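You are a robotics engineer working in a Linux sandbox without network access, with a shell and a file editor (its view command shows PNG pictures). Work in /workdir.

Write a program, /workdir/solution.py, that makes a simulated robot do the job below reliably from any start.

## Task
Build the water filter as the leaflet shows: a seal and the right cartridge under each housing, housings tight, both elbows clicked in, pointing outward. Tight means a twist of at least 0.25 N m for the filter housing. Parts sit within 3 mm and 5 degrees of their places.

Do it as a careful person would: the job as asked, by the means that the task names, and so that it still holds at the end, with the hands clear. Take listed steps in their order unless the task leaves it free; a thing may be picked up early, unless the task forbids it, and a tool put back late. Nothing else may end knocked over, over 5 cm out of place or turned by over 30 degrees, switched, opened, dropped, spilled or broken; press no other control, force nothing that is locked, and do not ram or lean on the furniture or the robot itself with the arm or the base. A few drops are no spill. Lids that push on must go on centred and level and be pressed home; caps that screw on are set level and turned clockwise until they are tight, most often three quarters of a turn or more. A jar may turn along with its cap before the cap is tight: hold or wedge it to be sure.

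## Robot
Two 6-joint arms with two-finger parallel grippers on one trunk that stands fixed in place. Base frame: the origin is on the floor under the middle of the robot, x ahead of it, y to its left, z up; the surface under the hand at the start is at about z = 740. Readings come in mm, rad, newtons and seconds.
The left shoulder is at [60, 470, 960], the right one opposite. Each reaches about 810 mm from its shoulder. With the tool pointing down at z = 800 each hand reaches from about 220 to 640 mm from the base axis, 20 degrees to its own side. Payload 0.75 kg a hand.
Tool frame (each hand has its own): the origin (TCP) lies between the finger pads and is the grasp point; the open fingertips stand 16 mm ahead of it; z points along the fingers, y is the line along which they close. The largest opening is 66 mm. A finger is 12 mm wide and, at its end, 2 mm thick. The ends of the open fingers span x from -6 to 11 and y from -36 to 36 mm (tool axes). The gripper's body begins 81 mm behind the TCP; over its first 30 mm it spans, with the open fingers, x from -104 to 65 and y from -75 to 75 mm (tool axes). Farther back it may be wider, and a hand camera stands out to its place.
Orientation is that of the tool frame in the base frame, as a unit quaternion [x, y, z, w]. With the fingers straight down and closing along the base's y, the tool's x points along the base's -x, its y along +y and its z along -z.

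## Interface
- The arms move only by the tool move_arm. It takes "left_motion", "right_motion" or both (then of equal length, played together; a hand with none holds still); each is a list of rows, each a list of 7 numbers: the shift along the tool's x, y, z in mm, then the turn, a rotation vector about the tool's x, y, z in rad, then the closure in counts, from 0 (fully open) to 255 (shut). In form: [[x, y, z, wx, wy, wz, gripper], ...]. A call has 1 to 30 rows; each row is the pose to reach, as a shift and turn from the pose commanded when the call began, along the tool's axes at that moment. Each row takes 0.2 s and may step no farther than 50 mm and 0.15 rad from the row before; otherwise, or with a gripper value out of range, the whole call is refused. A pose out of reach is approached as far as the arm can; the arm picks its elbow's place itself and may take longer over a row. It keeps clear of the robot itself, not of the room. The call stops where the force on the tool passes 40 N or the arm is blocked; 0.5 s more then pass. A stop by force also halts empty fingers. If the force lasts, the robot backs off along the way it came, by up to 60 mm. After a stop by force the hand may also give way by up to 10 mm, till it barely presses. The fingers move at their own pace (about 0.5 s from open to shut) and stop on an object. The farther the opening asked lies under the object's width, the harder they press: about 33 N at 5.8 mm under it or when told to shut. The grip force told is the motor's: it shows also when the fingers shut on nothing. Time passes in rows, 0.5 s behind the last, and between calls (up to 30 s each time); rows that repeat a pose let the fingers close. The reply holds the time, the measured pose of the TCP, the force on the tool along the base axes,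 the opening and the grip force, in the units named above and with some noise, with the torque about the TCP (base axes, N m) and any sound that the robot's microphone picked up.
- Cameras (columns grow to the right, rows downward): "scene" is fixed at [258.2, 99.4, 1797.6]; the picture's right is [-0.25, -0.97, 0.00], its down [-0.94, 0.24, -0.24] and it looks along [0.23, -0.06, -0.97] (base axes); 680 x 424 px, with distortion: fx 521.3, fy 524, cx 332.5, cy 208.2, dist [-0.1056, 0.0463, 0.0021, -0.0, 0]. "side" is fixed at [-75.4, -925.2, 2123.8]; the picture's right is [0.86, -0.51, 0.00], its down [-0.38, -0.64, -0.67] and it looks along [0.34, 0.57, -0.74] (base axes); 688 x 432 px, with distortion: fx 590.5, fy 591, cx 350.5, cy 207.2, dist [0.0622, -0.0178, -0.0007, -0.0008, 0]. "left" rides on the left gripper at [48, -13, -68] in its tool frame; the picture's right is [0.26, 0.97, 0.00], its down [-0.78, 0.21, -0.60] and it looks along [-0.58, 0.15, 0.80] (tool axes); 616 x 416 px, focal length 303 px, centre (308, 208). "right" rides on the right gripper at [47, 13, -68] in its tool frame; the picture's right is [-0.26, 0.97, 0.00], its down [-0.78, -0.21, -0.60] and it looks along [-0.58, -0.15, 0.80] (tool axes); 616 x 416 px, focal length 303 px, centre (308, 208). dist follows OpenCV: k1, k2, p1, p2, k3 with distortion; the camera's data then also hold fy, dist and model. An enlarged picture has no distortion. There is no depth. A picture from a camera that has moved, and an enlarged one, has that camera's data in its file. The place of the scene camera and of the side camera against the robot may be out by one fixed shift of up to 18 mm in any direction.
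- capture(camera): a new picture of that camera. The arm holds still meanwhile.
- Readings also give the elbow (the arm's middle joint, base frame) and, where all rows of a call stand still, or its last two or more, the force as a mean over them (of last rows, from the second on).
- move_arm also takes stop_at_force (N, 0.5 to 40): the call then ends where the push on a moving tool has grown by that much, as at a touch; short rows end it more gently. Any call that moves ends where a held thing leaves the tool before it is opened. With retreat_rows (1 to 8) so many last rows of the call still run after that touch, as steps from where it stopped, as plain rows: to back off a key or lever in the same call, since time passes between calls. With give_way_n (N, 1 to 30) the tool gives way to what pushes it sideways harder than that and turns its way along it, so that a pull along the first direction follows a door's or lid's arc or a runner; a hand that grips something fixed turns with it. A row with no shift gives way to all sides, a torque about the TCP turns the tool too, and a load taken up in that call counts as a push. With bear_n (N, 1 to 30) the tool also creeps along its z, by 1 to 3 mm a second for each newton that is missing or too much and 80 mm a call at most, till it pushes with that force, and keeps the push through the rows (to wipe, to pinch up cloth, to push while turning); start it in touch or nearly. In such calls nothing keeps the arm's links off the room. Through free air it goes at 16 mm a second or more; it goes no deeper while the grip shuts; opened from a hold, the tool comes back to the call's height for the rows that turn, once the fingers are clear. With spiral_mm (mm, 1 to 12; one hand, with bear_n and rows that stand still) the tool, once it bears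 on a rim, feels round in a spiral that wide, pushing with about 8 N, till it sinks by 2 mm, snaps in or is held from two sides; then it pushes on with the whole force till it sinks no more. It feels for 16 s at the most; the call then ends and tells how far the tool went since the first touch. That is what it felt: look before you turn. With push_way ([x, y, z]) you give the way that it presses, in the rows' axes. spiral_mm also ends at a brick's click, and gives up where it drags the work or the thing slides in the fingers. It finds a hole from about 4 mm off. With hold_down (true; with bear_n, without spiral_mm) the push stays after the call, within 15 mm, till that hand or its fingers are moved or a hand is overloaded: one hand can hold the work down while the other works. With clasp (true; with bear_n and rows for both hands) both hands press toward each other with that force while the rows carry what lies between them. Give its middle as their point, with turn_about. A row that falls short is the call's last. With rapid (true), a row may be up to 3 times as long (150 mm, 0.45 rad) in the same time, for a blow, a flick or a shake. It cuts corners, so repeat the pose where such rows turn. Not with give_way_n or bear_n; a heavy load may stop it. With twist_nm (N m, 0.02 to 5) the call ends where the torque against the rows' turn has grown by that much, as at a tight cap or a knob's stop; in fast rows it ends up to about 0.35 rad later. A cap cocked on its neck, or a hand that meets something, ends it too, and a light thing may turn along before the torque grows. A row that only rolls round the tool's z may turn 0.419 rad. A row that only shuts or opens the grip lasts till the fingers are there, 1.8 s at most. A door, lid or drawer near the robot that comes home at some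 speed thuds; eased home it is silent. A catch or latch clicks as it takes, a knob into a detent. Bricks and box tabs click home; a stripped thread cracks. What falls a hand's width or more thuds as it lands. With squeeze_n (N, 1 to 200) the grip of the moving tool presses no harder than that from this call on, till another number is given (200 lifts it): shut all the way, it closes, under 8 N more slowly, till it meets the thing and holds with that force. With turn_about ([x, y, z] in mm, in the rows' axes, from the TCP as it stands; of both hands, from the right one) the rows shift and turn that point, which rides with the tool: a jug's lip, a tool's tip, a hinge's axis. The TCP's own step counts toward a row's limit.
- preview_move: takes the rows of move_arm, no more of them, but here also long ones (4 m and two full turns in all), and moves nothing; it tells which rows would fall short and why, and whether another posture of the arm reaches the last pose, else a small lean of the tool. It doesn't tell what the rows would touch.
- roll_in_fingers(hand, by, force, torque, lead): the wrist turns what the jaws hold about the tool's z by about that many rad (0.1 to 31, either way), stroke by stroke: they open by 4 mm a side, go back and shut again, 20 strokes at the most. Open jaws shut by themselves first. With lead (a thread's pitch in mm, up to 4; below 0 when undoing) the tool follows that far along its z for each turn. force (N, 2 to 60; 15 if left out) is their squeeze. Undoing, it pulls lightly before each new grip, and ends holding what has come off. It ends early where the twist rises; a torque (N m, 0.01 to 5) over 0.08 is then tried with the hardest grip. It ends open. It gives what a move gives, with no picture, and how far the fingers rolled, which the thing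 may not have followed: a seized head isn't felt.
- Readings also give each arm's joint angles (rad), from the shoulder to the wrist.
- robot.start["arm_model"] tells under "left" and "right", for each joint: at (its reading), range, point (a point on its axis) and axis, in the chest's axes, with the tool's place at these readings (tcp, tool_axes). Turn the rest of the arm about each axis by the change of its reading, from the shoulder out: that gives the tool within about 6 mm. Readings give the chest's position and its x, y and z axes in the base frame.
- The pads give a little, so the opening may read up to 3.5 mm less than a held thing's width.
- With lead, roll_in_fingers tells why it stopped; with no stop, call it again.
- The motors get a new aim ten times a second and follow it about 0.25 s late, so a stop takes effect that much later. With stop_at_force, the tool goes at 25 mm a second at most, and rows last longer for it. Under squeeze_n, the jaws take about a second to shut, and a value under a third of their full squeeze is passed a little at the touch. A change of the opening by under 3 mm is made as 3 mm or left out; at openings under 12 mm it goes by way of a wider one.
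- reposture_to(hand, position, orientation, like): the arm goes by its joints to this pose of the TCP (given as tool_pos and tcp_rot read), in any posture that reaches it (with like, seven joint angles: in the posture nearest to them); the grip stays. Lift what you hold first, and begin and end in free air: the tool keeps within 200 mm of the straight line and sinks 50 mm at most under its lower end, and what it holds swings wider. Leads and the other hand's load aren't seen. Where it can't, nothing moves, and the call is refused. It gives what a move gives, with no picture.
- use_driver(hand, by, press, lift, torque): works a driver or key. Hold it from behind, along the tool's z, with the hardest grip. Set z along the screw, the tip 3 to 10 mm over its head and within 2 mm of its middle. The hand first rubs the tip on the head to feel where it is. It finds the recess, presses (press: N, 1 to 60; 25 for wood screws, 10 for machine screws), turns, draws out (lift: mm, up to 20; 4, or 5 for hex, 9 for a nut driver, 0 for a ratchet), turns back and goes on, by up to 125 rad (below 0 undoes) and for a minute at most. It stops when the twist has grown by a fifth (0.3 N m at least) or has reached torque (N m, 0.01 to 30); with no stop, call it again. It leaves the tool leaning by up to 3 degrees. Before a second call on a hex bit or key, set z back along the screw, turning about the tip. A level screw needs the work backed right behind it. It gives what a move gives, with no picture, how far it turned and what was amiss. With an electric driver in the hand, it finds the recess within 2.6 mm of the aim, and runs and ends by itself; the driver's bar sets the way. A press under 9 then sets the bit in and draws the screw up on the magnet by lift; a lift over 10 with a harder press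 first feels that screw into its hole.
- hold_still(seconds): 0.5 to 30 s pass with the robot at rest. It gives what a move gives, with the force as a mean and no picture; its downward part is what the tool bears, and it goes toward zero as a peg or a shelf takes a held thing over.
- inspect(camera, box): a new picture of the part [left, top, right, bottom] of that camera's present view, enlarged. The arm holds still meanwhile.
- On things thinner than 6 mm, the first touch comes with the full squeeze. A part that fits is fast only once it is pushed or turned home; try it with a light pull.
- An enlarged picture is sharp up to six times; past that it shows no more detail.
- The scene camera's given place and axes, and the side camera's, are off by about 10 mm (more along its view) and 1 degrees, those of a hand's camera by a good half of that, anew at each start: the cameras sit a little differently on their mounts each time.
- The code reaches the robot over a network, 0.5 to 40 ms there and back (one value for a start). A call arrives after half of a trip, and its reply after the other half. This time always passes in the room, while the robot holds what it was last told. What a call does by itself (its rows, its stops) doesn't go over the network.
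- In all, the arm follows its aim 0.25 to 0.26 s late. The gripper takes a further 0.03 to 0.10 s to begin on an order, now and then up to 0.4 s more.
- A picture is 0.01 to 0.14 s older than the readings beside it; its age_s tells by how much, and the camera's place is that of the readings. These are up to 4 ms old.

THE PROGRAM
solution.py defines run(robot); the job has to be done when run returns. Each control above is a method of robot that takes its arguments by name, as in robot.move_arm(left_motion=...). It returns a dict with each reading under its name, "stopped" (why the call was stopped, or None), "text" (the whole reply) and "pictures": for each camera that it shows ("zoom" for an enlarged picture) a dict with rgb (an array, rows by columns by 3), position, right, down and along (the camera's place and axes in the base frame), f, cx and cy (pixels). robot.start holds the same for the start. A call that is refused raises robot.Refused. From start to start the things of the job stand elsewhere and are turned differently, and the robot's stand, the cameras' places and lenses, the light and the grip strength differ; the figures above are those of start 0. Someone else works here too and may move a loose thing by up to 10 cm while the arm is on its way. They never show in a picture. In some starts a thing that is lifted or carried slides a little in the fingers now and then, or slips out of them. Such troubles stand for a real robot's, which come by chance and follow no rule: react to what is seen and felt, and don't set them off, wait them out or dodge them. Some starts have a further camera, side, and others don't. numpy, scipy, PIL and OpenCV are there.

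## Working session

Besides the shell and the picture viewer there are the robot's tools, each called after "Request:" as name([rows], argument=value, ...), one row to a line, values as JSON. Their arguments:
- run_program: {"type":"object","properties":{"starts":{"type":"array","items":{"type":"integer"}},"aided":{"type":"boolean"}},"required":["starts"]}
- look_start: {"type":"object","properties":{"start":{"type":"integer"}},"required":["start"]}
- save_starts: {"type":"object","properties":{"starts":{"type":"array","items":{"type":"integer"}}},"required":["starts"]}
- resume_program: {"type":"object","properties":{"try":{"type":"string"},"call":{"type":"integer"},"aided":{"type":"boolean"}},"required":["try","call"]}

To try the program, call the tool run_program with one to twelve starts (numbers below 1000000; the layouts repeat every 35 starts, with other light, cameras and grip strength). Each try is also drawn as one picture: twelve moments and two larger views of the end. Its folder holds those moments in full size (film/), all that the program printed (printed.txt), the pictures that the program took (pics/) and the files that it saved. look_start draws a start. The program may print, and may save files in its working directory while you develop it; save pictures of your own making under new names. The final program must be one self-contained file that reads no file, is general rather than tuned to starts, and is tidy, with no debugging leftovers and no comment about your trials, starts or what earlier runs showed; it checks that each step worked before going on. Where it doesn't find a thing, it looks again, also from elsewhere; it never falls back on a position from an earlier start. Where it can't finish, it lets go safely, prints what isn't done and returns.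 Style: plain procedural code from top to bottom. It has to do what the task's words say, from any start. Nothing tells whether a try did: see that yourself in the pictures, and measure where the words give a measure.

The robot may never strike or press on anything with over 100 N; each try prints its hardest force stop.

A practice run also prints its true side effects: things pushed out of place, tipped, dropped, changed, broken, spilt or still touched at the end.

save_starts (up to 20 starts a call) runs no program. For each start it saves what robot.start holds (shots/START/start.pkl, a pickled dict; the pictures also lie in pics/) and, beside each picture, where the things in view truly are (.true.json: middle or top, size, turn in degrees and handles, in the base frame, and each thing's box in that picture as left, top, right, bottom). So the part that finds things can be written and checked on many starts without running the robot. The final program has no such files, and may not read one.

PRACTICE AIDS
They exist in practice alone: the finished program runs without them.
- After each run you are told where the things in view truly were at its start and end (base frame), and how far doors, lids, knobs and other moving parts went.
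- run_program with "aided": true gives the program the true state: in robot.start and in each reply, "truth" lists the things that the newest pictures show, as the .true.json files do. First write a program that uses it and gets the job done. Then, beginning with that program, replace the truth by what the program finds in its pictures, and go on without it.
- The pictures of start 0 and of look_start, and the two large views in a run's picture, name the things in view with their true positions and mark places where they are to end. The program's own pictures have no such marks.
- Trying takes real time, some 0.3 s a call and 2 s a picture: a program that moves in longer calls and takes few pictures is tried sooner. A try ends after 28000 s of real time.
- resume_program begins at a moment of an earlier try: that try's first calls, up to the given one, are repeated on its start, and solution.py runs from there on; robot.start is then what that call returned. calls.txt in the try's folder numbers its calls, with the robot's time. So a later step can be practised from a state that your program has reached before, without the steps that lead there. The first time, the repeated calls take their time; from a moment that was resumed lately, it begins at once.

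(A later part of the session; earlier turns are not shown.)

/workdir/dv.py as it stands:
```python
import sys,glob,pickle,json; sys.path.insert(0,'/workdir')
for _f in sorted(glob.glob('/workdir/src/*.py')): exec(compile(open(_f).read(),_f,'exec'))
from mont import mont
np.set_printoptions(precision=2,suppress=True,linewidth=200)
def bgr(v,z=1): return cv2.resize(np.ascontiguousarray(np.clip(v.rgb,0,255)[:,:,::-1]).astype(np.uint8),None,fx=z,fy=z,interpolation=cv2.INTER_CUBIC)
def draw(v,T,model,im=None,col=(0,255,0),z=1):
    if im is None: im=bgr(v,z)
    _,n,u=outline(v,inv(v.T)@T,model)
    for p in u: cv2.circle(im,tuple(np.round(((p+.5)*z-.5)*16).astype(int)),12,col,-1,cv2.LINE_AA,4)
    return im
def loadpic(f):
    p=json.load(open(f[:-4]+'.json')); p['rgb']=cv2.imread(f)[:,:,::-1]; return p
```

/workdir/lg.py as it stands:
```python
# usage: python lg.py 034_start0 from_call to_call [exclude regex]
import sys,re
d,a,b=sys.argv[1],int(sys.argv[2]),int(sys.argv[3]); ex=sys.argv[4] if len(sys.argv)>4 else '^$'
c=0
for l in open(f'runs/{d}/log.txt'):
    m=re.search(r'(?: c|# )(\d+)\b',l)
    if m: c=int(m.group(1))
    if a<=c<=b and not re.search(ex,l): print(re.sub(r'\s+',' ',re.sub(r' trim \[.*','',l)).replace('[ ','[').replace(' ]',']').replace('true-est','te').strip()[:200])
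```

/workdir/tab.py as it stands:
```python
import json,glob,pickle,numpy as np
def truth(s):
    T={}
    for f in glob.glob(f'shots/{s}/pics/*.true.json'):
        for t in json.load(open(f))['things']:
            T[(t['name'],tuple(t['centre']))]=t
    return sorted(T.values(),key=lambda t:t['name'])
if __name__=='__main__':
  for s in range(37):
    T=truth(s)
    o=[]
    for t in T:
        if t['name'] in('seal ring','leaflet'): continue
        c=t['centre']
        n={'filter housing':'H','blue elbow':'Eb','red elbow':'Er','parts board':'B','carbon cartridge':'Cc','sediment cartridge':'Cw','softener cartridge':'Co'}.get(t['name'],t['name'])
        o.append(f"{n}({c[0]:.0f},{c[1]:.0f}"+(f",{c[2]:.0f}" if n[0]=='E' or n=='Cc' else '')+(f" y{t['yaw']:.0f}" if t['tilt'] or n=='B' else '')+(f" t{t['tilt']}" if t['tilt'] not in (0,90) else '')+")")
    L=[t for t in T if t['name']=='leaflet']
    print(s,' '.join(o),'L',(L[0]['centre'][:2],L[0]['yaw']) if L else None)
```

```bash
cd /workdir && cat src/85*.py src/88*.py src/90*.py; cat hooks.py
```

```text
# ---------------------------------------------------------------- screwing a housing on

THREAD_START, THREAD_END = 11.0, 4.0    # height of the housing's rim over the manifold's top
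LEAD = 2.3                              # how far it sinks in one turn
NOTCH = np.radians(6)                   # step of a stroke
STIFF, TIGHT, AMPLE = 0.36, 0.47, 0.7   # twists in N m as read; the joints' friction makes up some 0.18 of them


def cone(job, arm, housing, T, turns):
    """The postures of tool pose T turned about the housing's axis, and the room that each has to spare."""
    centre = pose(housing.T[:3, 3])
    poses = centre @ pose(R=spin(2, turns)) @ inv(centre) @ T
    q = inverse(arm.hand, poses)
    blocks = obstacles(job, [housing])
    room = np.minimum(clearance(blocks, apply(poses, finger_points(OPEN))), clearance(blocks, *arm_balls(arm, q)) - 3)
    return q, np.minimum(room - 3, 100 * (slack(q) - 0.1))


def run_length(spare):
    """How many postures from the first on have room."""
    return int(np.argmin(np.r_[spare, -1] > 0))


def plan_stroke(job, housing):
    """The arm, and the tool pose with which the longest clockwise stroke begins; the stroke's length."""
    best = (-np.inf, None)
    turns = -NOTCH * np.arange(90)
    for arm in job.arms.values():
        for tilt in np.radians([10, 15, 20, 25, 30, 40]):
            for roll in ROLLS:
                T = pose(housing.T[:3, 3]) @ make_grasp([0, 0, 110], tool_axes(tilt, 0, roll), [PAD, 0, 5], 0, 0).T
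                q, spare = cone(job, arm, housing, T, turns)
                for k in np.flatnonzero(spare[:60] > 0):
                    count = min(run_length(spare[k:]), 25)
                    merit = count - 6 * tilt + 0.3 * min(spare[k:k + count].min(), 12) - 4 * np.ptp(q[k:k + count, 3])
                    if merit > best[0] and count > 3:
                        best = (merit, (arm, turned(T, spin(2, turns[k]), housing.T[:3, 3]), count))
    return best[1]


def stroke(job, arm, housing, count):
    """Turns the gripped housing clockwise by up to so many notches; returns the turn and whether it got stiff."""
    start = tool(arm)
    q, spare = cone(job, arm, housing, shifted(start, -2.5 * UP), -NOTCH * np.arange(1, count))
    count = run_length(spare + 4)
    stiff = count > 0 and (follow(job, arm, q[:count], twist_nm=0.23) or arm.wrench[5] > STIFF)
    return max(wrap(heading(start[:3, 1]) - heading(tool(arm)[:3, 1])), 0), stiff


def nip_up(job, arm, housing):
    """Turns the gripped housing on in small steps till the twist is ample; returns the greatest twist."""
    most = 0.0
    for q in cone(job, arm, housing, tool(arm), -np.radians(1.5) * np.arange(1, 8))[0]:
        halted = follow(job, arm, [q], rest=2)
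        most = max(most, arm.wrench[5])
        if halted or most > AMPLE:
            break
    return most


def screw_on(job, housing):
    """Screws a housing that stands on its thread down by strokes; tells whether it got tight.

    The strokes use a light grip that slips rather than strain the thread; the last bit takes the full grip.
    """
    found = plan_stroke(job, housing)
    if found is None:
        return False
    arm, start, count = found
    if not come_before(job, arm, start):
        return False
    glide(job, arm, start @ pose([0, 0, -0.8 * BACK]), start, 12, 8, 1.5)
    gone, stiff, tight, twists = 0.0, False, False, []
    while gone < 12 * np.pi and len(twists) < 8:
        set_opening(job, arm, 0, squeeze_n=200 if stiff else 24)
        if not 48 < arm.width < 60:
            break
        if stiff:
            twists.append(nip_up(job, arm, housing))
            turn, stiff = 0.1, twists[-1] > STIFF
            tight = twists[-1] > AMPLE or len(twists) > 1 and min(twists[-2:]) > TIGHT
        else:
            turn, stiff = stroke(job, arm, housing, count)
        if tight:
            break
        set_opening(job, arm, OPEN)
        gone += max(turn, 0.3)
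        start = shifted(start, -turn / (2 * np.pi) * LEAD * UP * (gone < 6 * np.pi))
        follow(job, arm, cone(job, arm, housing, start, -np.linspace(turn, 0, int(turn / 0.25) + 2))[0][1:])
    set_opening(job, arm, OPEN)
    back_off(job, arm)
    return tight


# ---------------------------------------------------------------- clicking an elbow in
# An elbow swivels in its port only until it has clicked, so it is aimed first and pressed last.

AIMED = np.radians(3.5)
# Grasps cost the more, the less the hand's camera sees of the branch: from above, from the side or end on.
SWIVEL_GRASPS = [make_grasp([8 * (k % 2), 0, 18.1], tool_axes(tilt, k * np.pi / 2, roll), [PAD, 0, 10],
                            34 if k % 2 else 18, k % 2 if roll else 5 - 2 * (k % 2))
                 for k in range(4) for tilt in np.radians([20, 25, 30, 40, 50, 60]) for roll in ROLLS]


def off_aim(elbow, seat):
    """By how much the elbow has to be turned to point outward."""
    return wrap(heading(seat[:3, 0]) - heading(elbow.T[:3, 0]))


def plan_swivel(job, elbow, seat):
    """The arm and grasp that can turn the elbow farthest toward its aim, and that turn; or None."""
    error = off_aim(elbow, seat)
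    turns = np.linspace(0, error, int(abs(error) / NOTCH) + 2)
    poses = unspun(shifted(seat, 2 * UP), elbow.T) @ pose(R=spin(2, turns))
    blocks, best = obstacles(job, [elbow]), (np.inf, None)
    for arm in job.arms.values():
        for grasp in SWIVEL_GRASPS:
            costs = stance_costs(job, arm, blocks, poses @ grasp.T, grasp.width, 20)
            costs[1:][np.abs(np.diff(inverse(arm.hand, poses @ grasp.T), axis=0)).max(1) > 0.6] = np.inf
            costs = np.maximum.accumulate(costs) + 10 * np.abs(error - turns) + 4 * (turns != error) + grasp.cost
            costs[0] = np.inf
            cost = costs.min() + setback(elbow, arm.hand, grasp)
            if cost < best[0]:
                best = (cost, Record(arm=arm, grasp=grasp, turn=turns[costs.argmin()]))
    return best[1]


def is_loose(job, arm):
    """Tells by a light pull whether the gripped elbow still comes out of its port."""
    start = tool(arm)
    lift(job, arm, 7)
    return tool(arm)[2, 3] - start[2, 3] > 3.3


def swivel(job, arm, stance, centre, turn):
    """Turns the gripped elbow about its port, step by step and a little lifted."""
    for angle in np.linspace(0, turn, int(abs(turn) / 0.2) + 3):
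        T = turned(shifted(stance, 3 * UP), spin(2, angle), centre)
        if follow(job, arm, [inverse(arm.hand, T)], 0.5, 0):
            return
        correct(arm, difference(T, tool(arm)))


def press_home(job, arm):
    """Presses the gripped elbow down, ever harder, till it clicks; tells whether it then stands a light pull."""
    for force in (7, 12, 16, 20, 24, 27, 30, 32, 34):
        if bear(job, arm, force * UP) or "snap" in job.report or not holds(arm):
            break
    follow(job, arm, [joints(arm)], 0.3)
    return holds(arm) and not is_loose(job, arm)


def pull_out(job, arm, goal):
    """Pulls an elbow that has clicked in pointing amiss out of its port, and sets it in again."""
    start = tool(arm)
    for force in range(6, 34, 3):
        halted = bear(job, arm, -force * UP)
        if halted or tool(arm)[2, 3] - start[2, 3] > 8:
            break
    follow(job, arm, [joints(arm)], 0.3)
    if tool(arm)[2, 3] - start[2, 3] < 8:
        return True
    lift(job, arm, 20)
    return set_down(job, arm, goal)


def click_in(job, elbow, seat, goal):
    """Aims an elbow that stands in its port and clicks it in; tells whether it is fast and points outward."""
    measured, elbow.failed = False, []
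    for _ in range(9):
        move = plan_swivel(job, elbow, seat) if is_at(elbow, seat) else None
        if move is None:
            return False
        arm, grasp, before = move.arm, move.grasp, unspun(shifted(seat, 2 * UP), elbow.T)
        elbow.failed.append(move)
        if not come_before(job, arm, before @ grasp.T):
            continue
        if not sight_on_seat(masked(job, hand_view(job, arm), [elbow]), elbow, seat) and not measured:
            measured = look_at_seat(job, elbow, seat)
            if not measured:
                return False
            continue
        elbow.T = unspun(pose(elbow.T[:3, 3]), elbow.T)
        error, as_planned = off_aim(elbow, seat), abs(off_aim(elbow, before)) < 0.2
        if as_planned and not take_hold(job, arm, elbow, grasp, elbow.T @ grasp.T):
            continue
        elbow.failed.pop()
        if not as_planned:
            continue
        stance, measured = tool(arm), False
        if not is_loose(job, arm):
            elbow.fast = abs(error) < AIMED
            if not elbow.fast and not pull_out(job, arm, goal):
                put_aside(job, arm)
                return False
        else:
            swivel(job, arm, stance, elbow.T[:3, 3], np.clip(error, -abs(move.turn) - 0.2, abs(move.turn) + 0.2))
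            elbow.fast = abs(error) < 2 * AIMED and press_home(job, arm)
        let_go(job, arm)
        if elbow.T is None:
            return False
        if elbow.fast:
            seen = sight_on_seat(masked(job, hand_view(job, arm), [elbow]), elbow, seat)
            if not seen and not look_at_seat(job, elbow, seat):
                return False
            if is_at(elbow, seat) and abs(off_aim(elbow, seat)) < AIMED:
                return True
    return False


# ---------------------------------------------------------------- the job

TRIES = 12    # for each step, stopovers included


def list_steps(job):
    """The leaflet's steps in their order; the manifold's y axis points to its red inlet."""
    def step(stage, kind, y, z, place, turn=0.0):
        return Record(stage=stage, kind=kind, seat=job.manifold.T @ pose([0, y, z], spin(2, turn)), part=None, tries=0,
                      name=f"{kind.name} at the {place}")
    stations = [(-PITCH, "outlet end"), (0, "middle"), (PITCH, "inlet end")]
    return ([step(0, SEAL, y, 0, place) for y, place in stations[::-1]]
            + [step(1, kind, y, BOSS, place) for kind, (y, place) in zip(CARTRIDGES[::-1], stations)]
            + [step(2, HOUSING, y, THREAD_END, place) for y, place in stations]
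            + [step(3, ELBOWS[0], PORT, COLLAR, "inlet", np.pi / 2),
               step(3, ELBOWS[1], -PORT, COLLAR, "outlet", -np.pi / 2)])


def goal_of(step):
    """Where the fingers let go of the step's part."""
    if step.kind is SEAL:
        return make_goal(shifted(step.seat, (BOSS + 2.5) * UP), (30, 0), 1, 4)
    if step.kind is HOUSING:
        return make_goal(shifted(step.seat, (THREAD_START - THREAD_END) * UP), (130, 112, 10, -5), 3, 3.5)
    if step.kind in ELBOWS:
        return make_goal(shifted(step.seat, 5 * UP), (34, 21, 14, 0), 2, 5, aimed=True)
    return make_goal(step.seat, (42, 24, -3), 2, 13)


def is_on(part, step):
    return part.kind is step.kind and is_at(part, step.seat)


def is_home(part, step):
    error = difference(part.T, step.seat)
    return norm(error[:2]) < 2.8 and error[2] < 2.2 and lean(part.T) < 0.06


def carry(job, part, leg):
    """Takes a part along one leg of its way; tells whether it was let go at the end of the whole way."""
    arm = leg.arm
    part.failed.append(leg)
    if not pick(job, part, leg):
        return False
    if not set_down(job, arm, leg.goal):
        put_aside(job, arm)
        return False
    part.failed.pop()
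    if leg.goal.final and part.kind is HOUSING:
        part.T = leg.goal.T
        stroke(job, arm, part, 12)
    let_go(job, arm)
    if part.T is not None and not leg.goal.final and not look_at(job, arm, part):
        study(job, part, middle(part))
    return leg.goal.final


def fasten(job, part, step):
    """Finishes the step for a part that is on its seat; tells whether it is then as it should be."""
    if part.kind in ELBOWS:
        return click_in(job, part, step.seat, goal_of(step))
    tight = part.kind is not HOUSING or screw_on(job, part)
    home = look_at_seat(job, part, step.seat) and is_home(part, step) and tight
    part.fast = home and part.kind is HOUSING
    return home


def find_again(job, part, step):
    """Looks for a lost part where the scene camera had the best hint of it, on its seat, and then all over."""
    if not (part.hint is not None and study(job, part, part.hint) or look_at_seat(job, part, step.seat)):
        look_around(job, [part])


def attempt(job, steps, step):
    """One try at a step: finds a part for it, moves that part on and, once it is there, fastens it."""
    spare = [p for p in job.parts if p.kind is step.kind and not any(p is s.part for s in steps)]
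    for part in spare:
        if is_on(part, step) and fasten(job, part, step):
            step.part = part
            return
    free = [p for p in spare if p.T is not None and not any(is_on(p, s) for s in steps if s is not step)]
    if not free:
        lost = [p for p in spare if p.T is None]
        if lost:
            find_again(job, lost[0], step)
        return
    for part in sorted(free, key=lambda p: (not is_on(p, step), len(p.failed) // 2,
                                            norm(middle(p) - job.manifold.T[:3, 3]))):
        if part.kind in ELBOWS and not part.studied and room_for(job, part, part.T) < 18:
            if not study(job, part, middle(part)):
                return
        leg = None if is_on(part, step) and part.kind is HOUSING else plan(job, part, goal_of(step))
        if leg is not None:
            if carry(job, part, leg):
                if part.T is None or part.kind is HOUSING:
                    part.T = goal_of(step).T
                step.part = part if fasten(job, part, step) else None
            return


def next_step(steps):
    """The step to try now; a later stage waits till the earlier ones are complete."""
    for step in steps:
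        if step.part is not None and step.part.T is None:
            step.part = None
    todo = [s for s in steps if s.part is None]
    ready = [s for s in todo if s.stage == todo[0].stage and s.tries < TRIES]
    return min(ready, key=lambda s: s.tries // 4, default=None)


def set_up(job):
    """Clears the view, finds the things and calibrates both arms; tells whether all that worked."""
    for arm in job.arms.values():
        follow(job, arm, [joints(arm) - [0, 0.25, 0, 0, 0, 0], parked(arm.hand)])
    for _ in range(3):
        view = table_view(job)
        if find_manifold(job, view):
            search(job, view, WORK_AREA.mean(0), np.ptp(WORK_AREA, axis=0)[:2] / 2)
            return all(calibrate_arm(job, arm) and park(job, arm) for arm in job.arms.values())
    return False


def run(robot):
    job = make_job(robot)
    if not set_up(job):
        print("Nothing is built: the manifold could not be measured.")
        return
    steps = list_steps(job)
    while True:
        survey(job)
        step = next_step(steps)
        if step is None:
            break
        step.tries += 1
        attempt(job, steps, step)
    missing = [step.name for step in steps if step.part is None]
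    print("Not done: " + "; ".join(missing) if missing else "The filter is built.")
"""dev instrumentation: logs calls, draws fits; save/restore job state for resume_program"""
from dv import *
import dv,time,os
N=dict(calls=0,pic=0,sv=0); LIMIT=[2200]; TRUTH=[None]; T0=time.time(); VERB=[False]; JOB=[None]
def L(*a):
    with open('log.txt','a') as f: print(*a,file=f)
def tilt(T): return np.degrees(lean(T))
class Proxy:
    def __init__(s,r): s.r=r; s.start=r.start; s.Refused=r.Refused; s.t=0; s.wait=0
    def __getattr__(s,n):
        f=getattr(s.r,n)
        def g(**k):
            N['calls']+=1; assert N['calls']<LIMIT[0]
            t0=time.time()
            try: r=f(**k)
            except s.Refused as e: L('   # REFUSED',N['calls'],e); raise
            s.wait+=time.time()-t0; s.t=r.get('time_s',s.t); s.last=r
            if r.get('truth'): TRUTH[0]=r['truth']
            if n in('move_arm','hold_still'):
                extra=[l for l in r['text'].split('\n') if not l.startswith(('left_','right_','chest','time_s')) and l.strip() and 'joints allow' not in l]
                extra=[l for l in extra if l!=r['stopped'] and not l.startswith('stops so')]
                if extra or r['stopped']: L('   #',N['calls'],(r['stopped'] or '').split(';')[0],extra)
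            return r
        return g
def near_truth(kind,T):
    if not TRUTH[0]: return ''
    c={'seal':[0,0,2],'housing':[0,0,71]}.get(kind.name,[8,0,6.15] if 'elbow' in kind.name else [0,0,51]); p=apply(T,c)
    tt=[t for t in TRUTH[0] if kind.name in t['name']]
    if not tt: return ''
    t=min(tt,key=lambda t:norm(np.array(t['centre'])-p)); return f"| true-est {(np.array(t['centre'])-p).round(1)} tilt {t['tilt']} yaw {t['yaw']}"
def wrapf(name,after,before=None):
    f=getattr(dv,name)
    def g(*a,**k):
        if before: before(*a,**k)
        r=f(*a,**k); after(r,*a,**k); return r
    setattr(dv,name,g)
def pack(view): return Record(**{**vars(view),'rgb':cv2.imencode('.png',np.clip(view.rgb,0,255).astype(np.uint8))[1],'channels':{},'hidden':None if view.hidden is None else cv2.imencode('.png',np.clip(view.hidden*6,0,65000).astype(np.uint16))[1]})
def unpack(v): return Record(**{**vars(v),'rgb':cv2.imdecode(v.rgb,-1).astype(np.float32),'channels':{},'hidden':None if v.hidden is None else cv2.imdecode(v.hidden,-1).astype(np.float32)/6})
def loadfit(f):
    v,n,*rest=pickle.load(open(f,'rb')); return (unpack(v),KINDS[n],*rest)
def _fit(r,view,kind,poses,moves,prior,cov):
    N['pic']+=1; im=draw(view,prior,kind.model,col=(0,0,255)); im=draw(view,r.T,kind.model,im)
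    cv2.putText(im,f"c{N['calls']} {kind.name} {r.share:.2f} {r.count}",(120,16),0,.55,(0,255,255),2); cv2.imwrite(f"fit{N['pic']:03d}.jpg",im)
    pickle.dump((pack(view),kind.name,poses,moves,prior,cov,r,sys._getframe(2).f_code.co_name,near_truth(kind,r.T)),open(f"fit{N['pic']:03d}.pkl",'wb'))
    d=difference(r.T,prior); L(f"  fit{N['pic']} c{N['calls']} {sys._getframe(2).f_code.co_name} share {r.share:.2f} n {r.count} moved",(apply(r.T,kind.middle)-apply(prior,kind.middle)).round(1),np.degrees(d[3:]).round(1),'lean %.1f'%tilt(r.T),'hd %.1f'%np.degrees(heading(r.T[:3,0])) if kind in ELBOWS else '',near_truth(kind,r.T))
TRACE=[]
def _any(r,views,kind,centre,*a):
    N['pic']+=1; im=np.hstack([cv2.resize(draw(v,r.T,kind.model),(616,416)) for v in views]); cv2.imwrite(f"fit{N['pic']:03d}.jpg",cv2.resize(im,(924,312)))
    pickle.dump(([pack(v) for v in views],kind.name,centre,r),open(f"any{N['pic']:03d}.pkl",'wb'))
    L(f"  fit{N['pic']} c{N['calls']} anyhow share {r.share:.2f} n {r.count} at",apply(r.T,kind.middle).round(1),'par %.0f'%np.degrees(np.arccos(unit(views[0].T[:3,3]-centre)@unit(views[1].T[:3,3]-centre))),'lean %.1f'%tilt(r.T),'hd %.1f'%np.degrees(heading(r.T[:3,0])),near_truth(kind,r.T))
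def _presearch(job,view,*a):
    N['missing']=[t for t in job.fixtures[1:]+job.parts if t.T is None]
def _search(r,job,view,*a):
    if not N['missing']: return
    N['sv']+=1; view.hidden=None; im=bgr(view)
    for t in job.fixtures+job.parts:
        if t.T is not None: draw(view,t.T,t.kind.model,im,(0,0,255) if any(t is m for m in N['missing']) else (0,255,0))
    cv2.imwrite(f"sv{N['sv']:02d}.jpg",im); pickle.dump(pack(view),open(f"sv{N['sv']:02d}.pkl",'wb'))
    L(f"search{N['sv']} c{N['calls']}",[(t.kind.name,None if t.T is None else (middle(t).round().tolist(),round(float(likeness(view,t.kind,t.T)),2))) for t in N['missing']])
def install():
    wrapf('make_job',lambda r,*a:JOB.__setitem__(0,r))
    wrapf('fit_near',_fit); wrapf('search',_search,_presearch)
    wrapf('glide',lambda r,job,arm,s,goal,*a,**k:L(f"  glide c{N['calls']} short %.1f"%r,(difference(goal,tool(arm))*[1,1,1,57,57,57]).round(1),'F',arm.wrench[:3],*(['STALL clear %.1f'%clearance(obstacles(job),*arm_balls(arm,joints(arm)))] if r>3.5 else [])))
    wrapf('correct',lambda r,arm,e:VERB[0] and L("      err",e*[1,1,1,57,57,57],arm.way))
    wrapf('set_opening',lambda r,job,arm,w,**k:w==0 and L(f"  shut c{N['calls']} ->",arm.width,job.robot.last[arm.hand+'_grasp_force']))
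    wrapf('travel',lambda r,job,arm,g:r or (L('  TRAVEL FAILED',arm.hand,joints(arm),g),setattr(job,'dbg',(arm.hand,g)),save(job,f"tf{N['calls']}")))
    wrapf('plan',lambda r,job,t,g:L(f" plan c{N['calls']}",t.kind.name,middle(t).round(),'lean %.0f'%tilt(t.T),r and f"{r.arm.hand} tilt {np.degrees(np.arccos(-r.grasp.T[2,2])):.0f} w {r.grasp.width} roll {r.grasp.T[2,0]>0} cost {r.cost:.1f} to {r.goal.T[:3,3].round()} final {r.goal.final}"))
    wrapf('look_out',lambda r,job,arm,tg,*a,**k:L(f"  look_out c{N['calls']} {arm.hand}",r,((tool(arm)@arm.mount)[:3,3]-tg).round()))
    wrapf('stroke',lambda r,job,arm,h,n:L(f"  stroke c{N['calls']} {np.degrees(r[0]):.0f} of {6*(n-1)}",r[1],(tool(arm)[:3,3]-h.T[:3,3]).round(1),job.robot.last[arm.hand+'_wrist_torque'],job.robot.last[arm.hand+'_wrist_force']))
    wrapf('nip_up',lambda r,job,arm,h:L(f"  nip c{N['calls']}",r,arm.wrench))
    wrapf('plan_stroke',lambda r,*a:L(' plan_stroke',r and (r[0].hand,round(180-tilt(r[1])),r[1][2,0]>0,r[2])))
    wrapf('plan_swivel',lambda r,job,e,seat:L(' plan_swivel err %.1f'%np.degrees(off_aim(e,seat)),r and (r.arm.hand,round(180-tilt(r.grasp.T)),r.grasp.width,bool(r.grasp.T[2,0]>0),round(np.degrees(r.turn)))))
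    wrapf('is_loose',lambda r,job,arm:L(f"  is_loose c{N['calls']}",r,round(tool(arm)[2,3]-N['z'],1),job.robot.last[arm.hand+'_wrist_force']),lambda job,arm:N.__setitem__('z',tool(arm)[2,3]))
    wrapf('bear',lambda r,job,arm,f:L(f"  bear c{N['calls']}",f[2],r,arm.wrench,(tool(arm)@arm.hold)[:3,3].round(1),'hd %.1f'%np.degrees(heading((tool(arm)@arm.hold)[:3,0])),arm.width,near_truth(arm.held.kind,tool(arm)@arm.hold)))
    wrapf('fit_anyhow',_any); wrapf('study',lambda r,job,t,c:L(f" study c{N['calls']} {t.kind.name}",r,c.round()))
    wrapf('look_at_board',lambda r,job,v:job.fixtures[2].T is not None and norm(job.fixtures[2].T[:3,3]-N['bd'][:3,3])>1.5 and L('  board moved',(difference(job.fixtures[2].T,N['bd'])*[1,1,1,57,57,57]).round(1)),lambda job,v:N.__setitem__('bd',job.fixtures[2].T))
    wrapf('correct',lambda r,arm,e:TRACE.append((N['calls'],arm.hand,sys._getframe(2).f_back.f_code.co_name,e,arm.way.copy(),arm.trim.copy(),arm.wrench.copy(),arm.read.copy(),inverse(arm.hand,arm.aim))))
    wrapf('is_gone',lambda r,job,v,t:r and L('  GONE',t.kind.name,middle(t).round()))
    wrapf('calibrate_arm',lambda r,job,arm:L(f"calibrate c{N['calls']} {arm.hand}",r,'mount %.2f'%arm.mount_share,(arm.offsets*1e3).round(),job.manifold.T[:3,3].round(1),sum(s.hand==arm.hand for s in job.sightings)))
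    for n in ('screw_on','pick','set_down','lower','put_aside','press_home','pull_out','click_in','look_around','fasten'):
        wrapf(n,lambda r,*a,n=n:L(f" {n} c{N['calls']}",r))
    def pre(job,steps,step):
        L(f"ATTEMPT {step.name} try {step.tries} c{N['calls']} t{job.robot.t:.0f} real {time.time()-T0:.0f} waited {job.robot.wait:.0f}"); job.steps=steps; save(job,f"a{N['calls']}",False)
    wrapf('attempt',lambda *a:None,pre)
KINDS={k.name:k for k in PARTS+[BASE,BOARD,LEAFLET]}
def save(job,tag,say=True):
    r,job.robot=job.robot,None; things=job.parts+job.fixtures+getattr(job,'steps',[])
    for t in things: t.kind=t.kind.name
    kept=[t.failed for t in job.parts]
    for t in job.parts: t.failed=[Record(arm=m.arm,grasp=m.grasp) for m in t.failed]
    pickle.dump(job,open(f'state_{tag}.pkl','wb')); job.robot=r
    if not os.path.exists('start.pkl'): pickle.dump(r.start,open('start.pkl','wb'))
    for t in things: t.kind=KINDS[t.kind]
    for t,k in zip(job.parts,kept): t.failed=k
    if say: L(f"== state {tag} at call {N['calls']}")
def restore(robot,f):
    job=pickle.load(open(f,'rb'))
    job,start=job if isinstance(job,tuple) else (job,pickle.load(open(os.path.dirname(f)+'/start.pkl','rb')))
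    job.robot=robot; robot.start=start
    for t in job.parts+job.fixtures+getattr(job,'steps',[]): t.kind=KINDS[t.kind]
    for t in job.parts+job.fixtures:
        for k,v in vars(make_thing(None)).items(): vars(t).setdefault(k,v)
        if isinstance(t.failed,dict): t.failed=[]
    return job
def offline(f): return restore(Record(),f)
def main(robot):
    robot=Proxy(robot)
    try: dv.run(robot)
    finally: pickle.dump(TRACE,open('trace.pkl','wb')); L(f"END c{N['calls']} t{robot.t:.0f} real {time.time()-T0:.0f} waited {robot.wait:.0f} cpu {time.process_time():.0f}")
```

```bash
cd /workdir && grep -n "ATTEMPT" runs/037_start28/log.txt | tail -14 && tail -32 runs/037_start28/log.txt | cut -c1-230; grep calibrate runs/037_start28/log.txt; cat rep.py; cat sim.py | head -60
```

```text
252:ATTEMPT red elbow at the inlet try 1 c605 t1136 real 1606 waited 1295
262:ATTEMPT red elbow at the inlet try 2 c634 t1178 real 1658 waited 1343
305:ATTEMPT blue elbow at the outlet try 1 c746 t1328 real 1834 waited 1513
311:ATTEMPT blue elbow at the outlet try 2 c753 t1340 real 1854 waited 1525
317:ATTEMPT blue elbow at the outlet try 3 c760 t1356 real 1878 waited 1539
323:ATTEMPT blue elbow at the outlet try 4 c767 t1373 real 1902 waited 1555
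329:ATTEMPT blue elbow at the outlet try 5 c774 t1390 real 1926 waited 1570
335:ATTEMPT blue elbow at the outlet try 6 c781 t1407 real 1951 waited 1586
341:ATTEMPT blue elbow at the outlet try 7 c788 t1423 real 1975 waited 1601
347:ATTEMPT blue elbow at the outlet try 8 c795 t1440 real 2000 waited 1616
353:ATTEMPT blue elbow at the outlet try 9 c802 t1457 real 2024 waited 1632
359:ATTEMPT blue elbow at the outlet try 10 c809 t1474 real 2048 waited 1647
365:ATTEMPT blue elbow at the outlet try 11 c816 t1490 real 2072 waited 1663
371:ATTEMPT blue elbow at the outlet try 12 c823 t1508 real 2098 waited 1679
search8 c795 [('blue elbow', ([772.0, -390.0, 748.0], 0.68))]
ATTEMPT blue elbow at the outlet try 8 c795 t1440 real 2000 waited 1616
 plan c795 blue elbow [ 772. -390.  748.] lean 88 right tilt 40 w 34 roll True cost 47.9 to [533. -92. 788.] final True
  fit61 c797 look_at share 0.87 n 121 moved [13.1  1.   0.5] [ 0.7 -1.   2. ] lean 91.2 hd -74.1 | true-est [-17.9 -10.7  -0.3] tilt 90 yaw -77.0
 pick c797 False
  GONE blue elbow [ 785. -389.  749.]
search9 c802 [('blue elbow', ([772.0, -390.0, 748.0], 0.68))]
ATTEMPT blue elbow at the outlet try 9 c802 t1457 real 2024 waited 1632
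 plan c802 blue elbow [ 772. -390.  748.] lean 88 right tilt 40 w 34 roll True cost 52.5 to [533. -92. 788.] final True
  fit62 c804 look_at share 0.86 n 118 moved [12.9  1.1  0.5] [ 0.6 -0.9  2.4] lean 91.1 hd -74.0 | true-est [-17.6 -10.9  -0.3] tilt 90 yaw -77.0
 pick c804 False
  GONE blue elbow [ 785. -389.  749.]
search10 c809 [('blue elbow', ([772.0, -390.0, 748.0], 0.68))]
ATTEMPT blue elbow at the outlet try 10 c809 t1474 real 2048 waited 1647
 plan c809 blue elbow [ 772. -390.  748.] lean 88 right tilt 40 w 34 roll True cost 56.2 to [533. -92. 788.] final True
  fit63 c811 look_at share 0.91 n 125 moved [13.4  1.1  0.5] [ 0.7 -1.   2.7] lean 91.1 hd -73.9 | true-est [-18.2 -10.9  -0.3] tilt 90 yaw -77.0
 pick c811 False
  GONE blue elbow [ 785. -389.  749.]
search11 c816 [('blue elbow', ([772.0, -390.0, 748.0], 0.68))]
ATTEMPT blue elbow at the outlet try 11 c816 t1490 real 2072 waited 1663
 plan c816 blue elbow [ 772. -390.  748.] lean 88 right tilt 40 w 34 roll True cost 61.9 to [533. -92. 788.] final True
  fit64 c818 look_at share 0.87 n 120 moved [14.1  1.3  0.5] [ 0.7 -1.   2.1] lean 91.2 hd -73.7 | true-est [-18.9 -11.   -0.3] tilt 90 yaw -77.0
 pick c818 False
  GONE blue elbow [ 786. -389.  749.]
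search12 c823 [('blue elbow', ([772.0, -390.0, 748.0], 0.68))]
ATTEMPT blue elbow at the outlet try 12 c823 t1508 real 2098 waited 1679
 plan c823 blue elbow [ 772. -390.  748.] lean 87 right tilt 40 w 34 roll True cost 65.1 to [533. -92. 788.] final True
  fit65 c825 look_at share 0.91 n 126 moved [13.1  1.2  0.5] [ 0.8 -0.9  2.6] lean 91.1 hd -74.0 | true-est [-17.9 -10.9  -0.3] tilt 90 yaw -77.0
 pick c825 False
  GONE blue elbow [ 785. -389.  749.]
search13 c830 [('blue elbow', ([772.0, -390.0, 748.0], 0.68))]
END c830 t1525 real 2122 waited 1695 cpu 183
calibrate c21 left True mount 1.00 [ -7.   0.   1.  18.  17. -48.] [526.2  49.5 780. ] 6
calibrate c37 right True mount 0.99 [-10.  -3.  -6.  61. -19. -20.] [532.   56.3 780. ] 6
# anomaly report: python rep.py 035
import sys,re,glob,os
for d in sorted(glob.glob(f'runs/{sys.argv[1]}*'),key=lambda d:int(d.split('start')[1])):
    if not os.path.exists(d+'/log.txt'): continue
    out=[]; cur=''; nips=[]
    for l in open(d+'/log.txt'):
        l=re.sub(r'\s+',' ',l).strip(); m=re.search(r'(?: c|# )(\d+)\b',l); c=m.group(1) if m else ''
        if l.startswith('ATTEMPT'):
            w=l.split(); name=w[1][:4]+('E' if 'elbow' in l else '')+'-'+w[w.index('the')+1][:3]; t=w[w.index('try')+1]
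            out.append(f'|{name}{t if t!="1" else ""}@{c}')
        elif l.startswith('END'): out.append('|'+l)
        elif l.startswith('plan c') and 'final False' in l: out.append('via')
        elif l.startswith('plan c') and l.endswith('None'): out.append('NOPLAN')
        elif l.startswith('nip'): out.append('n%.2f'%float(l.split()[2]))
        elif l.startswith('#'):
            if 'torque grew' in l or l.endswith("['heard: snap']"): continue
            out.append(f'[{c} '+re.sub(r"stopped in row \d+ |\(the readings.*?\)|[\[\]']|the ",'',l[len(c)+3:])[:70]+']')
        elif re.match(r'(screw_on|pick|set_down|lower|press_home|pull_out|click_in|fasten) c\d+ False',l): out.append(l.split()[0].upper()+c)
        elif re.match(r'(put_aside|look_around|pull_out|study)',l): out.append(l.split()[0]+c+'!'*('False' in l))
        elif l.startswith('TRAVEL'): out.append('TRAVELFAIL')
        elif l.startswith('GONE'): out.append(l)
        elif l.startswith('search') and 'None' in l: out.append('MISSING:'+','.join(re.findall(r"\('([a-z ]+)', None",l)))
        elif l.startswith('calibrate') and ('False' in l or not l.endswith('6')): out.append(l)
        elif l.startswith('fit') and float(l.split()[4])<0.55: out.append(l.split()[0]+':'+l.split()[4])
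    print(d[5:],' '.join(out))
"""offline: jobs built from the truth, to test the planner"""
from dv import *
from tab import truth
import time
MAN=[(478,2),(483,0),(482,100),(472,-15),(485,-12),(470,0),(486,5),(478,-42),(470,0),(475,102),(490,5),(472,2),(465,48),(474,3),(500,-32),(470,108),(483,6),(483,7),(485,50),(480,72),(472,15),(471,-15),(487,-12),(537,50),(483,52),(468,-97),(472,-42),(472,-10),(522,57),(487,88),(463,107),(476,-11),(528,-47),(470,-16),(531,-6)]
def fake(s,side=1):
    st=pickle.load(open(f'shots/{s}/start.pkl','rb')); job=make_job(Record(start=st))
    for a in job.arms.values(): a.read=parked(a.hand)
    job.manifold.T=pose([*MAN[s],780]); job.fixtures[1].T=pose([MAN[s][0]+190,MAN[s][1]+20,740])
    for t in truth(s):
        n=t['name'].replace('filter ','').replace(' ring','').replace('parts ','')
        for p in job.parts+job.fixtures[2:]:
            if p.kind.name==n and p.T is None:
                c=np.array(t['centre']); y=np.radians(t['yaw'])
                if n=='board': p.T=pose([*c[:2],740],spin(2,y))
                elif t['tilt']==0: p.T=pose([*c[:2],t['foot_top_z'][0]],spin(2,y))
                elif n=='housing': R=spin(2,y)@spin(1,np.pi/2); p.T=pose(c-R@[0,0,71],R)
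                else: R=spin(2,y)@spin(0,side*np.pi/2); p.T=pose(c-R@[8,0,6],R)
                break
    return job
def simulate(job,thing,goal):
    out=''
    for k in range(4):
        t0=time.time(); leg=plan(job,thing,goal)
        if leg is None: return out+'NONE'
        tilt=np.degrees(np.arccos(-leg.grasp.T[2,2])); out+=f"{leg.arm.hand[0]}{tilt:.0f}"+(f"({leg.cost:.0f})" if k==0 else '')
        thing.T=leg.goal.T
        if leg.goal is goal: return out
        out+='>'
if __name__=='__main__':
  for s in map(int,sys.argv[1:]):
    job=fake(s); t0=time.time(); o=[]; used=[]
    for step in list_steps(job):
        c=[p for p in job.parts if p.kind is step.kind and p.T is not None and not any(p is u for u in used)]
        if not c: o.append('?'); continue
        p=min(c,key=lambda p:norm(middle(p)-job.manifold.T[:3,3])); used.append(p)
        o.append(simulate(job,p,goal_of(step))); p.T=step.seat
        if step.kind is HOUSING: f=plan_stroke(job,p); o[-1]+='/%s%d'%(f[0].hand[0],f[2]) if f else '/NOSTROKE'
    print(s,' '.join(o),flush=True)
```

```bash
cd /workdir && python lg.py 037_start9 640 800 "look_out" | cut -c1-220
```

```text
glide c645 short -0.5 [0.1 -0.1 0.5 -0. -0.1 -0.1] F [-5.6 0.1 1.6]
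fit49 c646 look_at_load share 0.94 n 95 moved [0.2 0.2 -0.1] [0.3 -0.2 0.1] lean 0.4 hd 146.4 | te [10.1 -4.6 -0.7] tilt 2 yaw -35.0
glide c650 short -1.1 [-0.2 -0.4 1.1 -0. -0. -0.2] F [3.8 -1.3 1.3]
glide c654 short 10.4 [-2. 0.9 -10.4 0.6 0.8 -0.1] F [-6.6 1.3 10.6] STALL clear 52.6
lower c654 False
fit50 c658 look_at_load share 0.97 n 97 moved [0. -0.1 0.3] [-0.4 0.4 0.1] lean 0.3 hd 146.3 | te [9.2 -4.4 -0.1] tilt 2 yaw -35.0
glide c665 short 0.2 [-0. -0.2 -0.2 0.1 0. -0.1] F [-10.3 0.9 2.7]
fit51 c666 look_at_load share 0.96 n 95 moved [0.3 0.2 -0.3] [0.2 -0.2 0.1] lean 0.2 hd 146.6 | te [10. -4.7 -0.3] tilt 2 yaw -35.0
glide c672 short -3.0 [0.4 0.3 3. -0. 0.1 -0.] F [4.8 -0.9 0.1]
glide c676 short 9.3 [-1.3 0.1 -9.3 0.2 0.6 0.1] F [-1.4 1. 7.6] STALL clear 52.4
lower c676 False
fit52 c680 look_at_load share 0.97 n 96 moved [0.3 0.5 -0.2] [-0.3 0.3 0.1] lean 0.4 hd 146.4 | te [9.2 -5.7 0.1] tilt 2 yaw -36.0
glide c690 short -0.7 [-0.8 -0.3 0.7 -0.2 0.1 0.1] F [3.9 0. 1.2]
fit53 c691 look_at_load share 0.92 n 92 moved [-0. -0.1 0.1] [0.3 -0.2 0.1] lean 0.6 hd 146.4 | te [9.4 -5.5 0.3] tilt 2 yaw -36.0
glide c694 short 0.9 [0.2 0.5 -0.9 0.1 0. 0.1] F [-8. 0.5 3.4]
glide c699 short -0.1 [0.2 0.5 0.1 -0.1 -0.2 -0.3] F [-6.8 2.1 4.5]
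lower c699 True
set_down c699 True
plan_swivel err -56.1 ('left', 50, 18, True, -56)
fit54 c707 fit_at_seat share 0.81 n 101 moved [-0.5 1.1 -2.] [-0.9 -0.1 -3.6] lean 0.9 hd 156.9 | te [10.6 -5.7 0.7] tilt 0 yaw -23.0
glide c718 short 0.8 [0.9 -0.3 -0.1 -0.3 0. 0.1] F [-6.4 1.8 4.7]
shut c719 -> 16.4 32.7
is_loose c720 True 6.7 [5.1, -3.0, -8.4]
# 722 stopped in row 16 (left hand): the arm was blocked []
click_in c725 False
fasten c725 False
GONE red elbow [458. 253. 800.]
search2 c731 [('red elbow', None)]
ATTEMPT red elbow at the inlet try 3 c731 t1358 real 1966 waited 1634
fit55 c735 anyhow share 0.84 n 214 at [466.6 254. 796.6] par 39 lean 10.3 hd 142.6 | te [11.2 -3.6 -0.9] tilt 0 yaw -36.0
study c735 red elbow False [465. 252. 789.]
fit56 c737 fit_at_seat share 0.88 n 108 moved [0.7 -0.4 0.2] [-2.6 -1.3 4.2] lean 2.9 hd 144.7 | te [9.1 -5. -1.4] tilt 0 yaw -36.0
ATTEMPT red elbow at the inlet try 4 c742 t1380 real 1995 waited 1655
plan_swivel err -54.2 ('left', 50, 18, True, -54)
fit57 c744 fit_at_seat share 0.79 n 99 moved [-0.5 0.3 -1.8] [-0.5 -0.2 3.6] lean 0.5 hd 144.1 | te [10.4 -5.9 0.4] tilt 0 yaw -36.0
glide c751 short 0.5 [0.2 -1.2 0.2 0. -0.3 -0.2] F [-3.6 3.2 5.3]
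shut c752 -> 16.4 32.8
is_loose c753 True 6.5 [3.5, -0.9, -6.1]
plan_swivel err -0.1 ('left', 40, 18, True, 0)
fit58 c765 fit_at_seat share 0.83 n 106 moved [0.5 -0.4 -1.3] [-0. 0.4 -3.3] lean 0.4 hd 97.1 | te [9.4 -5.3 -0.] tilt 0 yaw -83.0
glide c774 short -0.4 [0.8 -0.3 0.9 -0.2 -0.2 0.] F [-7.4 1.7 1.1]
shut c775 -> 16.4 32.6
is_loose c776 True 6.7 [-1.8, 0.1, -5.5]
bear c780 7.0 False [1.1 -1. 4.9 0.12 -0.3 0.09] [469.8 253.5 783.4] hd 90.6 16.4 | te [10.2 -5.5 0.4] tilt 0 yaw -91.0
bear c781 12.0 False [0.5 -0.4 12.6 -0.06 -0.16 0.01] [470. 253.3 783.1] hd 90.6 16.4 | te [10.1 -5.3 0.8] tilt 0 yaw -91.0
bear c782 16.0 False [-3.2 1. 15.4 -0.18 -0.12 0.2] [470.1 252.9 782.8] hd 90.6 16.4 | te [9.9 -4.9 1.1] tilt 1 yaw -91.0
bear c783 20.0 False [4.5 -0.4 22. -0.18 0.03 -0.02] [470.1 253. 782.5] hd 90.5 16.4 | te [9.9 -5. 1.4] tilt 1 yaw -91.0
# 784 ['heard: snap']
bear c784 24.0 False [-2.2 -1.4 20.5 -0.25 -0.2 0.16] [470.4 253.1 781.5] hd 90.9 16.4 | te [9.6 -5.1 1.4] tilt 0 yaw -91.0
is_loose c786 False 0.4 [4.9, -4.6, -15.7]
press_home c786 True
fit59 c790 fit_at_seat share 0.82 n 103 moved [0.1 0.2 -1.9] [-0.5 -0. -0.5] lean 0.5 hd 90.0 | te [9.6 -5. -0.5] tilt 0 yaw -91.0
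click_in c790 True
fasten c790 True
ATTEMPT blue elbow at the outlet try 1 c795 t1442 real 2067 waited 1723
board moved [-0.2 3.6 0. 0. -0. 0.1]
fit60 c799 anyhow share 0.74 n 210 at [619.7 -323.1 752.3] par 73 lean 90.5 hd -143.3 | te [4.8 -5.9 -2.5] tilt 90 yaw -144.0
study c799 blue elbow True [619. -324. 749.]
plan c799 blue elbow [620. -323. 752.] lean 91 right tilt 90 w 15.7 roll False cost 16.3 to [227. -172. 750.] final False
board moved [-1.8 -3.5 -0. 0. -0. -0.1]
```

```bash
cd /workdir && ls runs/037_start9 | grep -v "^fit\|^sv\|^state\|^any" ; grep -E "^ *(718|719|720|721|722|723|724|725)\b" runs/037_start9/calls.txt | cut -c1-400; python - <<'E'
import pickle,numpy as np
from hooks import *
np.set_printoptions(precision=3,suppress=True,linewidth=200)
tr=pickle.load(open('runs/037_start9/trace.pkl','rb'))
for t in tr:
    if 712<=t[0]<=724 or 750<=t[0]<=762: print(t[0],t[1],t[2],t[3],'read',t[7],'aim',t[8])
E
```

```text
calls.txt
film
film.png
log.txt
pics
printed.txt
solution.py
start.pkl
trace.pkl
718 1338.8 s move_arm
719 1340.2 s move_arm
720 1341.3 s move_arm
721 1342.2 s move_arm
722 1345.9 s move_arm
723 1347.2 s move_arm
724 1349.0 s move_arm
725 1350.3 s move_arm
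712 left g [ 1.925 -4.26   3.801 -0.    -0.007 -0.028] read [ 0.538  0.273  2.438 -2.77   0.377 -0.108] aim [ 0.529  0.261  2.418 -2.819  0.37  -0.086]
713 left g [ 1.396 -2.751  2.009 -0.003 -0.005 -0.023] read [ 0.538  0.295  2.413 -2.773  0.375 -0.112] aim [ 0.527  0.285  2.393 -2.834  0.371 -0.079]
714 left g [ 2.858  0.726  1.912 -0.006 -0.006 -0.002] read [ 0.538  0.321  2.391 -2.808  0.374 -0.094] aim [ 0.524  0.31   2.37  -2.851  0.373 -0.069]
715 left g [ 2.5    1.086  1.729 -0.005 -0.006  0.002] read [ 0.533  0.348  2.368 -2.827  0.376 -0.082] aim [ 0.518  0.336  2.346 -2.864  0.376 -0.061]
716 left g [ 0.57  -0.247  0.598 -0.005  0.002  0.   ] read [ 0.525  0.373  2.346 -2.836  0.387 -0.08 ] aim [ 0.512  0.36   2.323 -2.874  0.379 -0.054]
717 left g [ 0.155 -0.3   -0.152 -0.005  0.002 -0.   ] read [ 0.522  0.397  2.323 -2.841  0.387 -0.077] aim [ 0.509  0.385  2.3   -2.882  0.381 -0.048]
721 left click_in [ 0.22   0.014 -1.043 -0.003 -0.002  0.   ] read [ 0.52   0.407  2.301 -2.838  0.37  -0.086] aim [ 0.508  0.399  2.289 -2.877  0.372 -0.059]
750 left g [-0.954 -1.07  -0.257  0.001 -0.004 -0.004] read [0.391 0.399 2.312 2.812 0.387 0.272] aim [0.408 0.389 2.297 2.815 0.394 0.265]
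754 left click_in [ 0.07   0.06   1.227 -0.002  0.     0.002] read [0.402 0.417 2.29  2.834 0.38  0.25 ] aim [0.416 0.402 2.284 2.829 0.381 0.256]
755 left click_in [ 0.04  -0.169  1.191 -0.002 -0.003 -0.005] read [0.326 0.429 2.26  2.442 0.414 0.461] aim [0.33  0.413 2.244 2.427 0.42  0.476]
756 left click_in [-0.417 -0.342  0.049 -0.006  0.     0.001] read [0.257 0.447 2.207 2.082 0.476 0.637] aim [0.262 0.434 2.192 2.08  0.485 0.645]
757 left click_in [-0.394  0.03   0.006 -0.008  0.004 -0.002] read [0.206 0.476 2.14  1.806 0.557 0.752] aim [0.208 0.464 2.123 1.796 0.571 0.767]
758 left click_in [ 0.125 -0.281  0.54  -0.007 -0.004 -0.001] read [0.164 0.515 2.053 1.56  0.661 0.85 ] aim [0.167 0.502 2.038 1.564 0.672 0.85 ]
759 left click_in [ 0.269 -0.351 -0.211 -0.005  0.001  0.001] read [0.136 0.557 1.958 1.377 0.773 0.894] aim [0.14  0.545 1.94  1.379 0.784 0.9  ]
760 left click_in [ 0.432 -0.286 -0.351 -0.002  0.    -0.001] read [0.121 0.606 1.852 1.229 0.892 0.92 ] aim [0.126 0.595 1.831 1.228 0.901 0.927]
```

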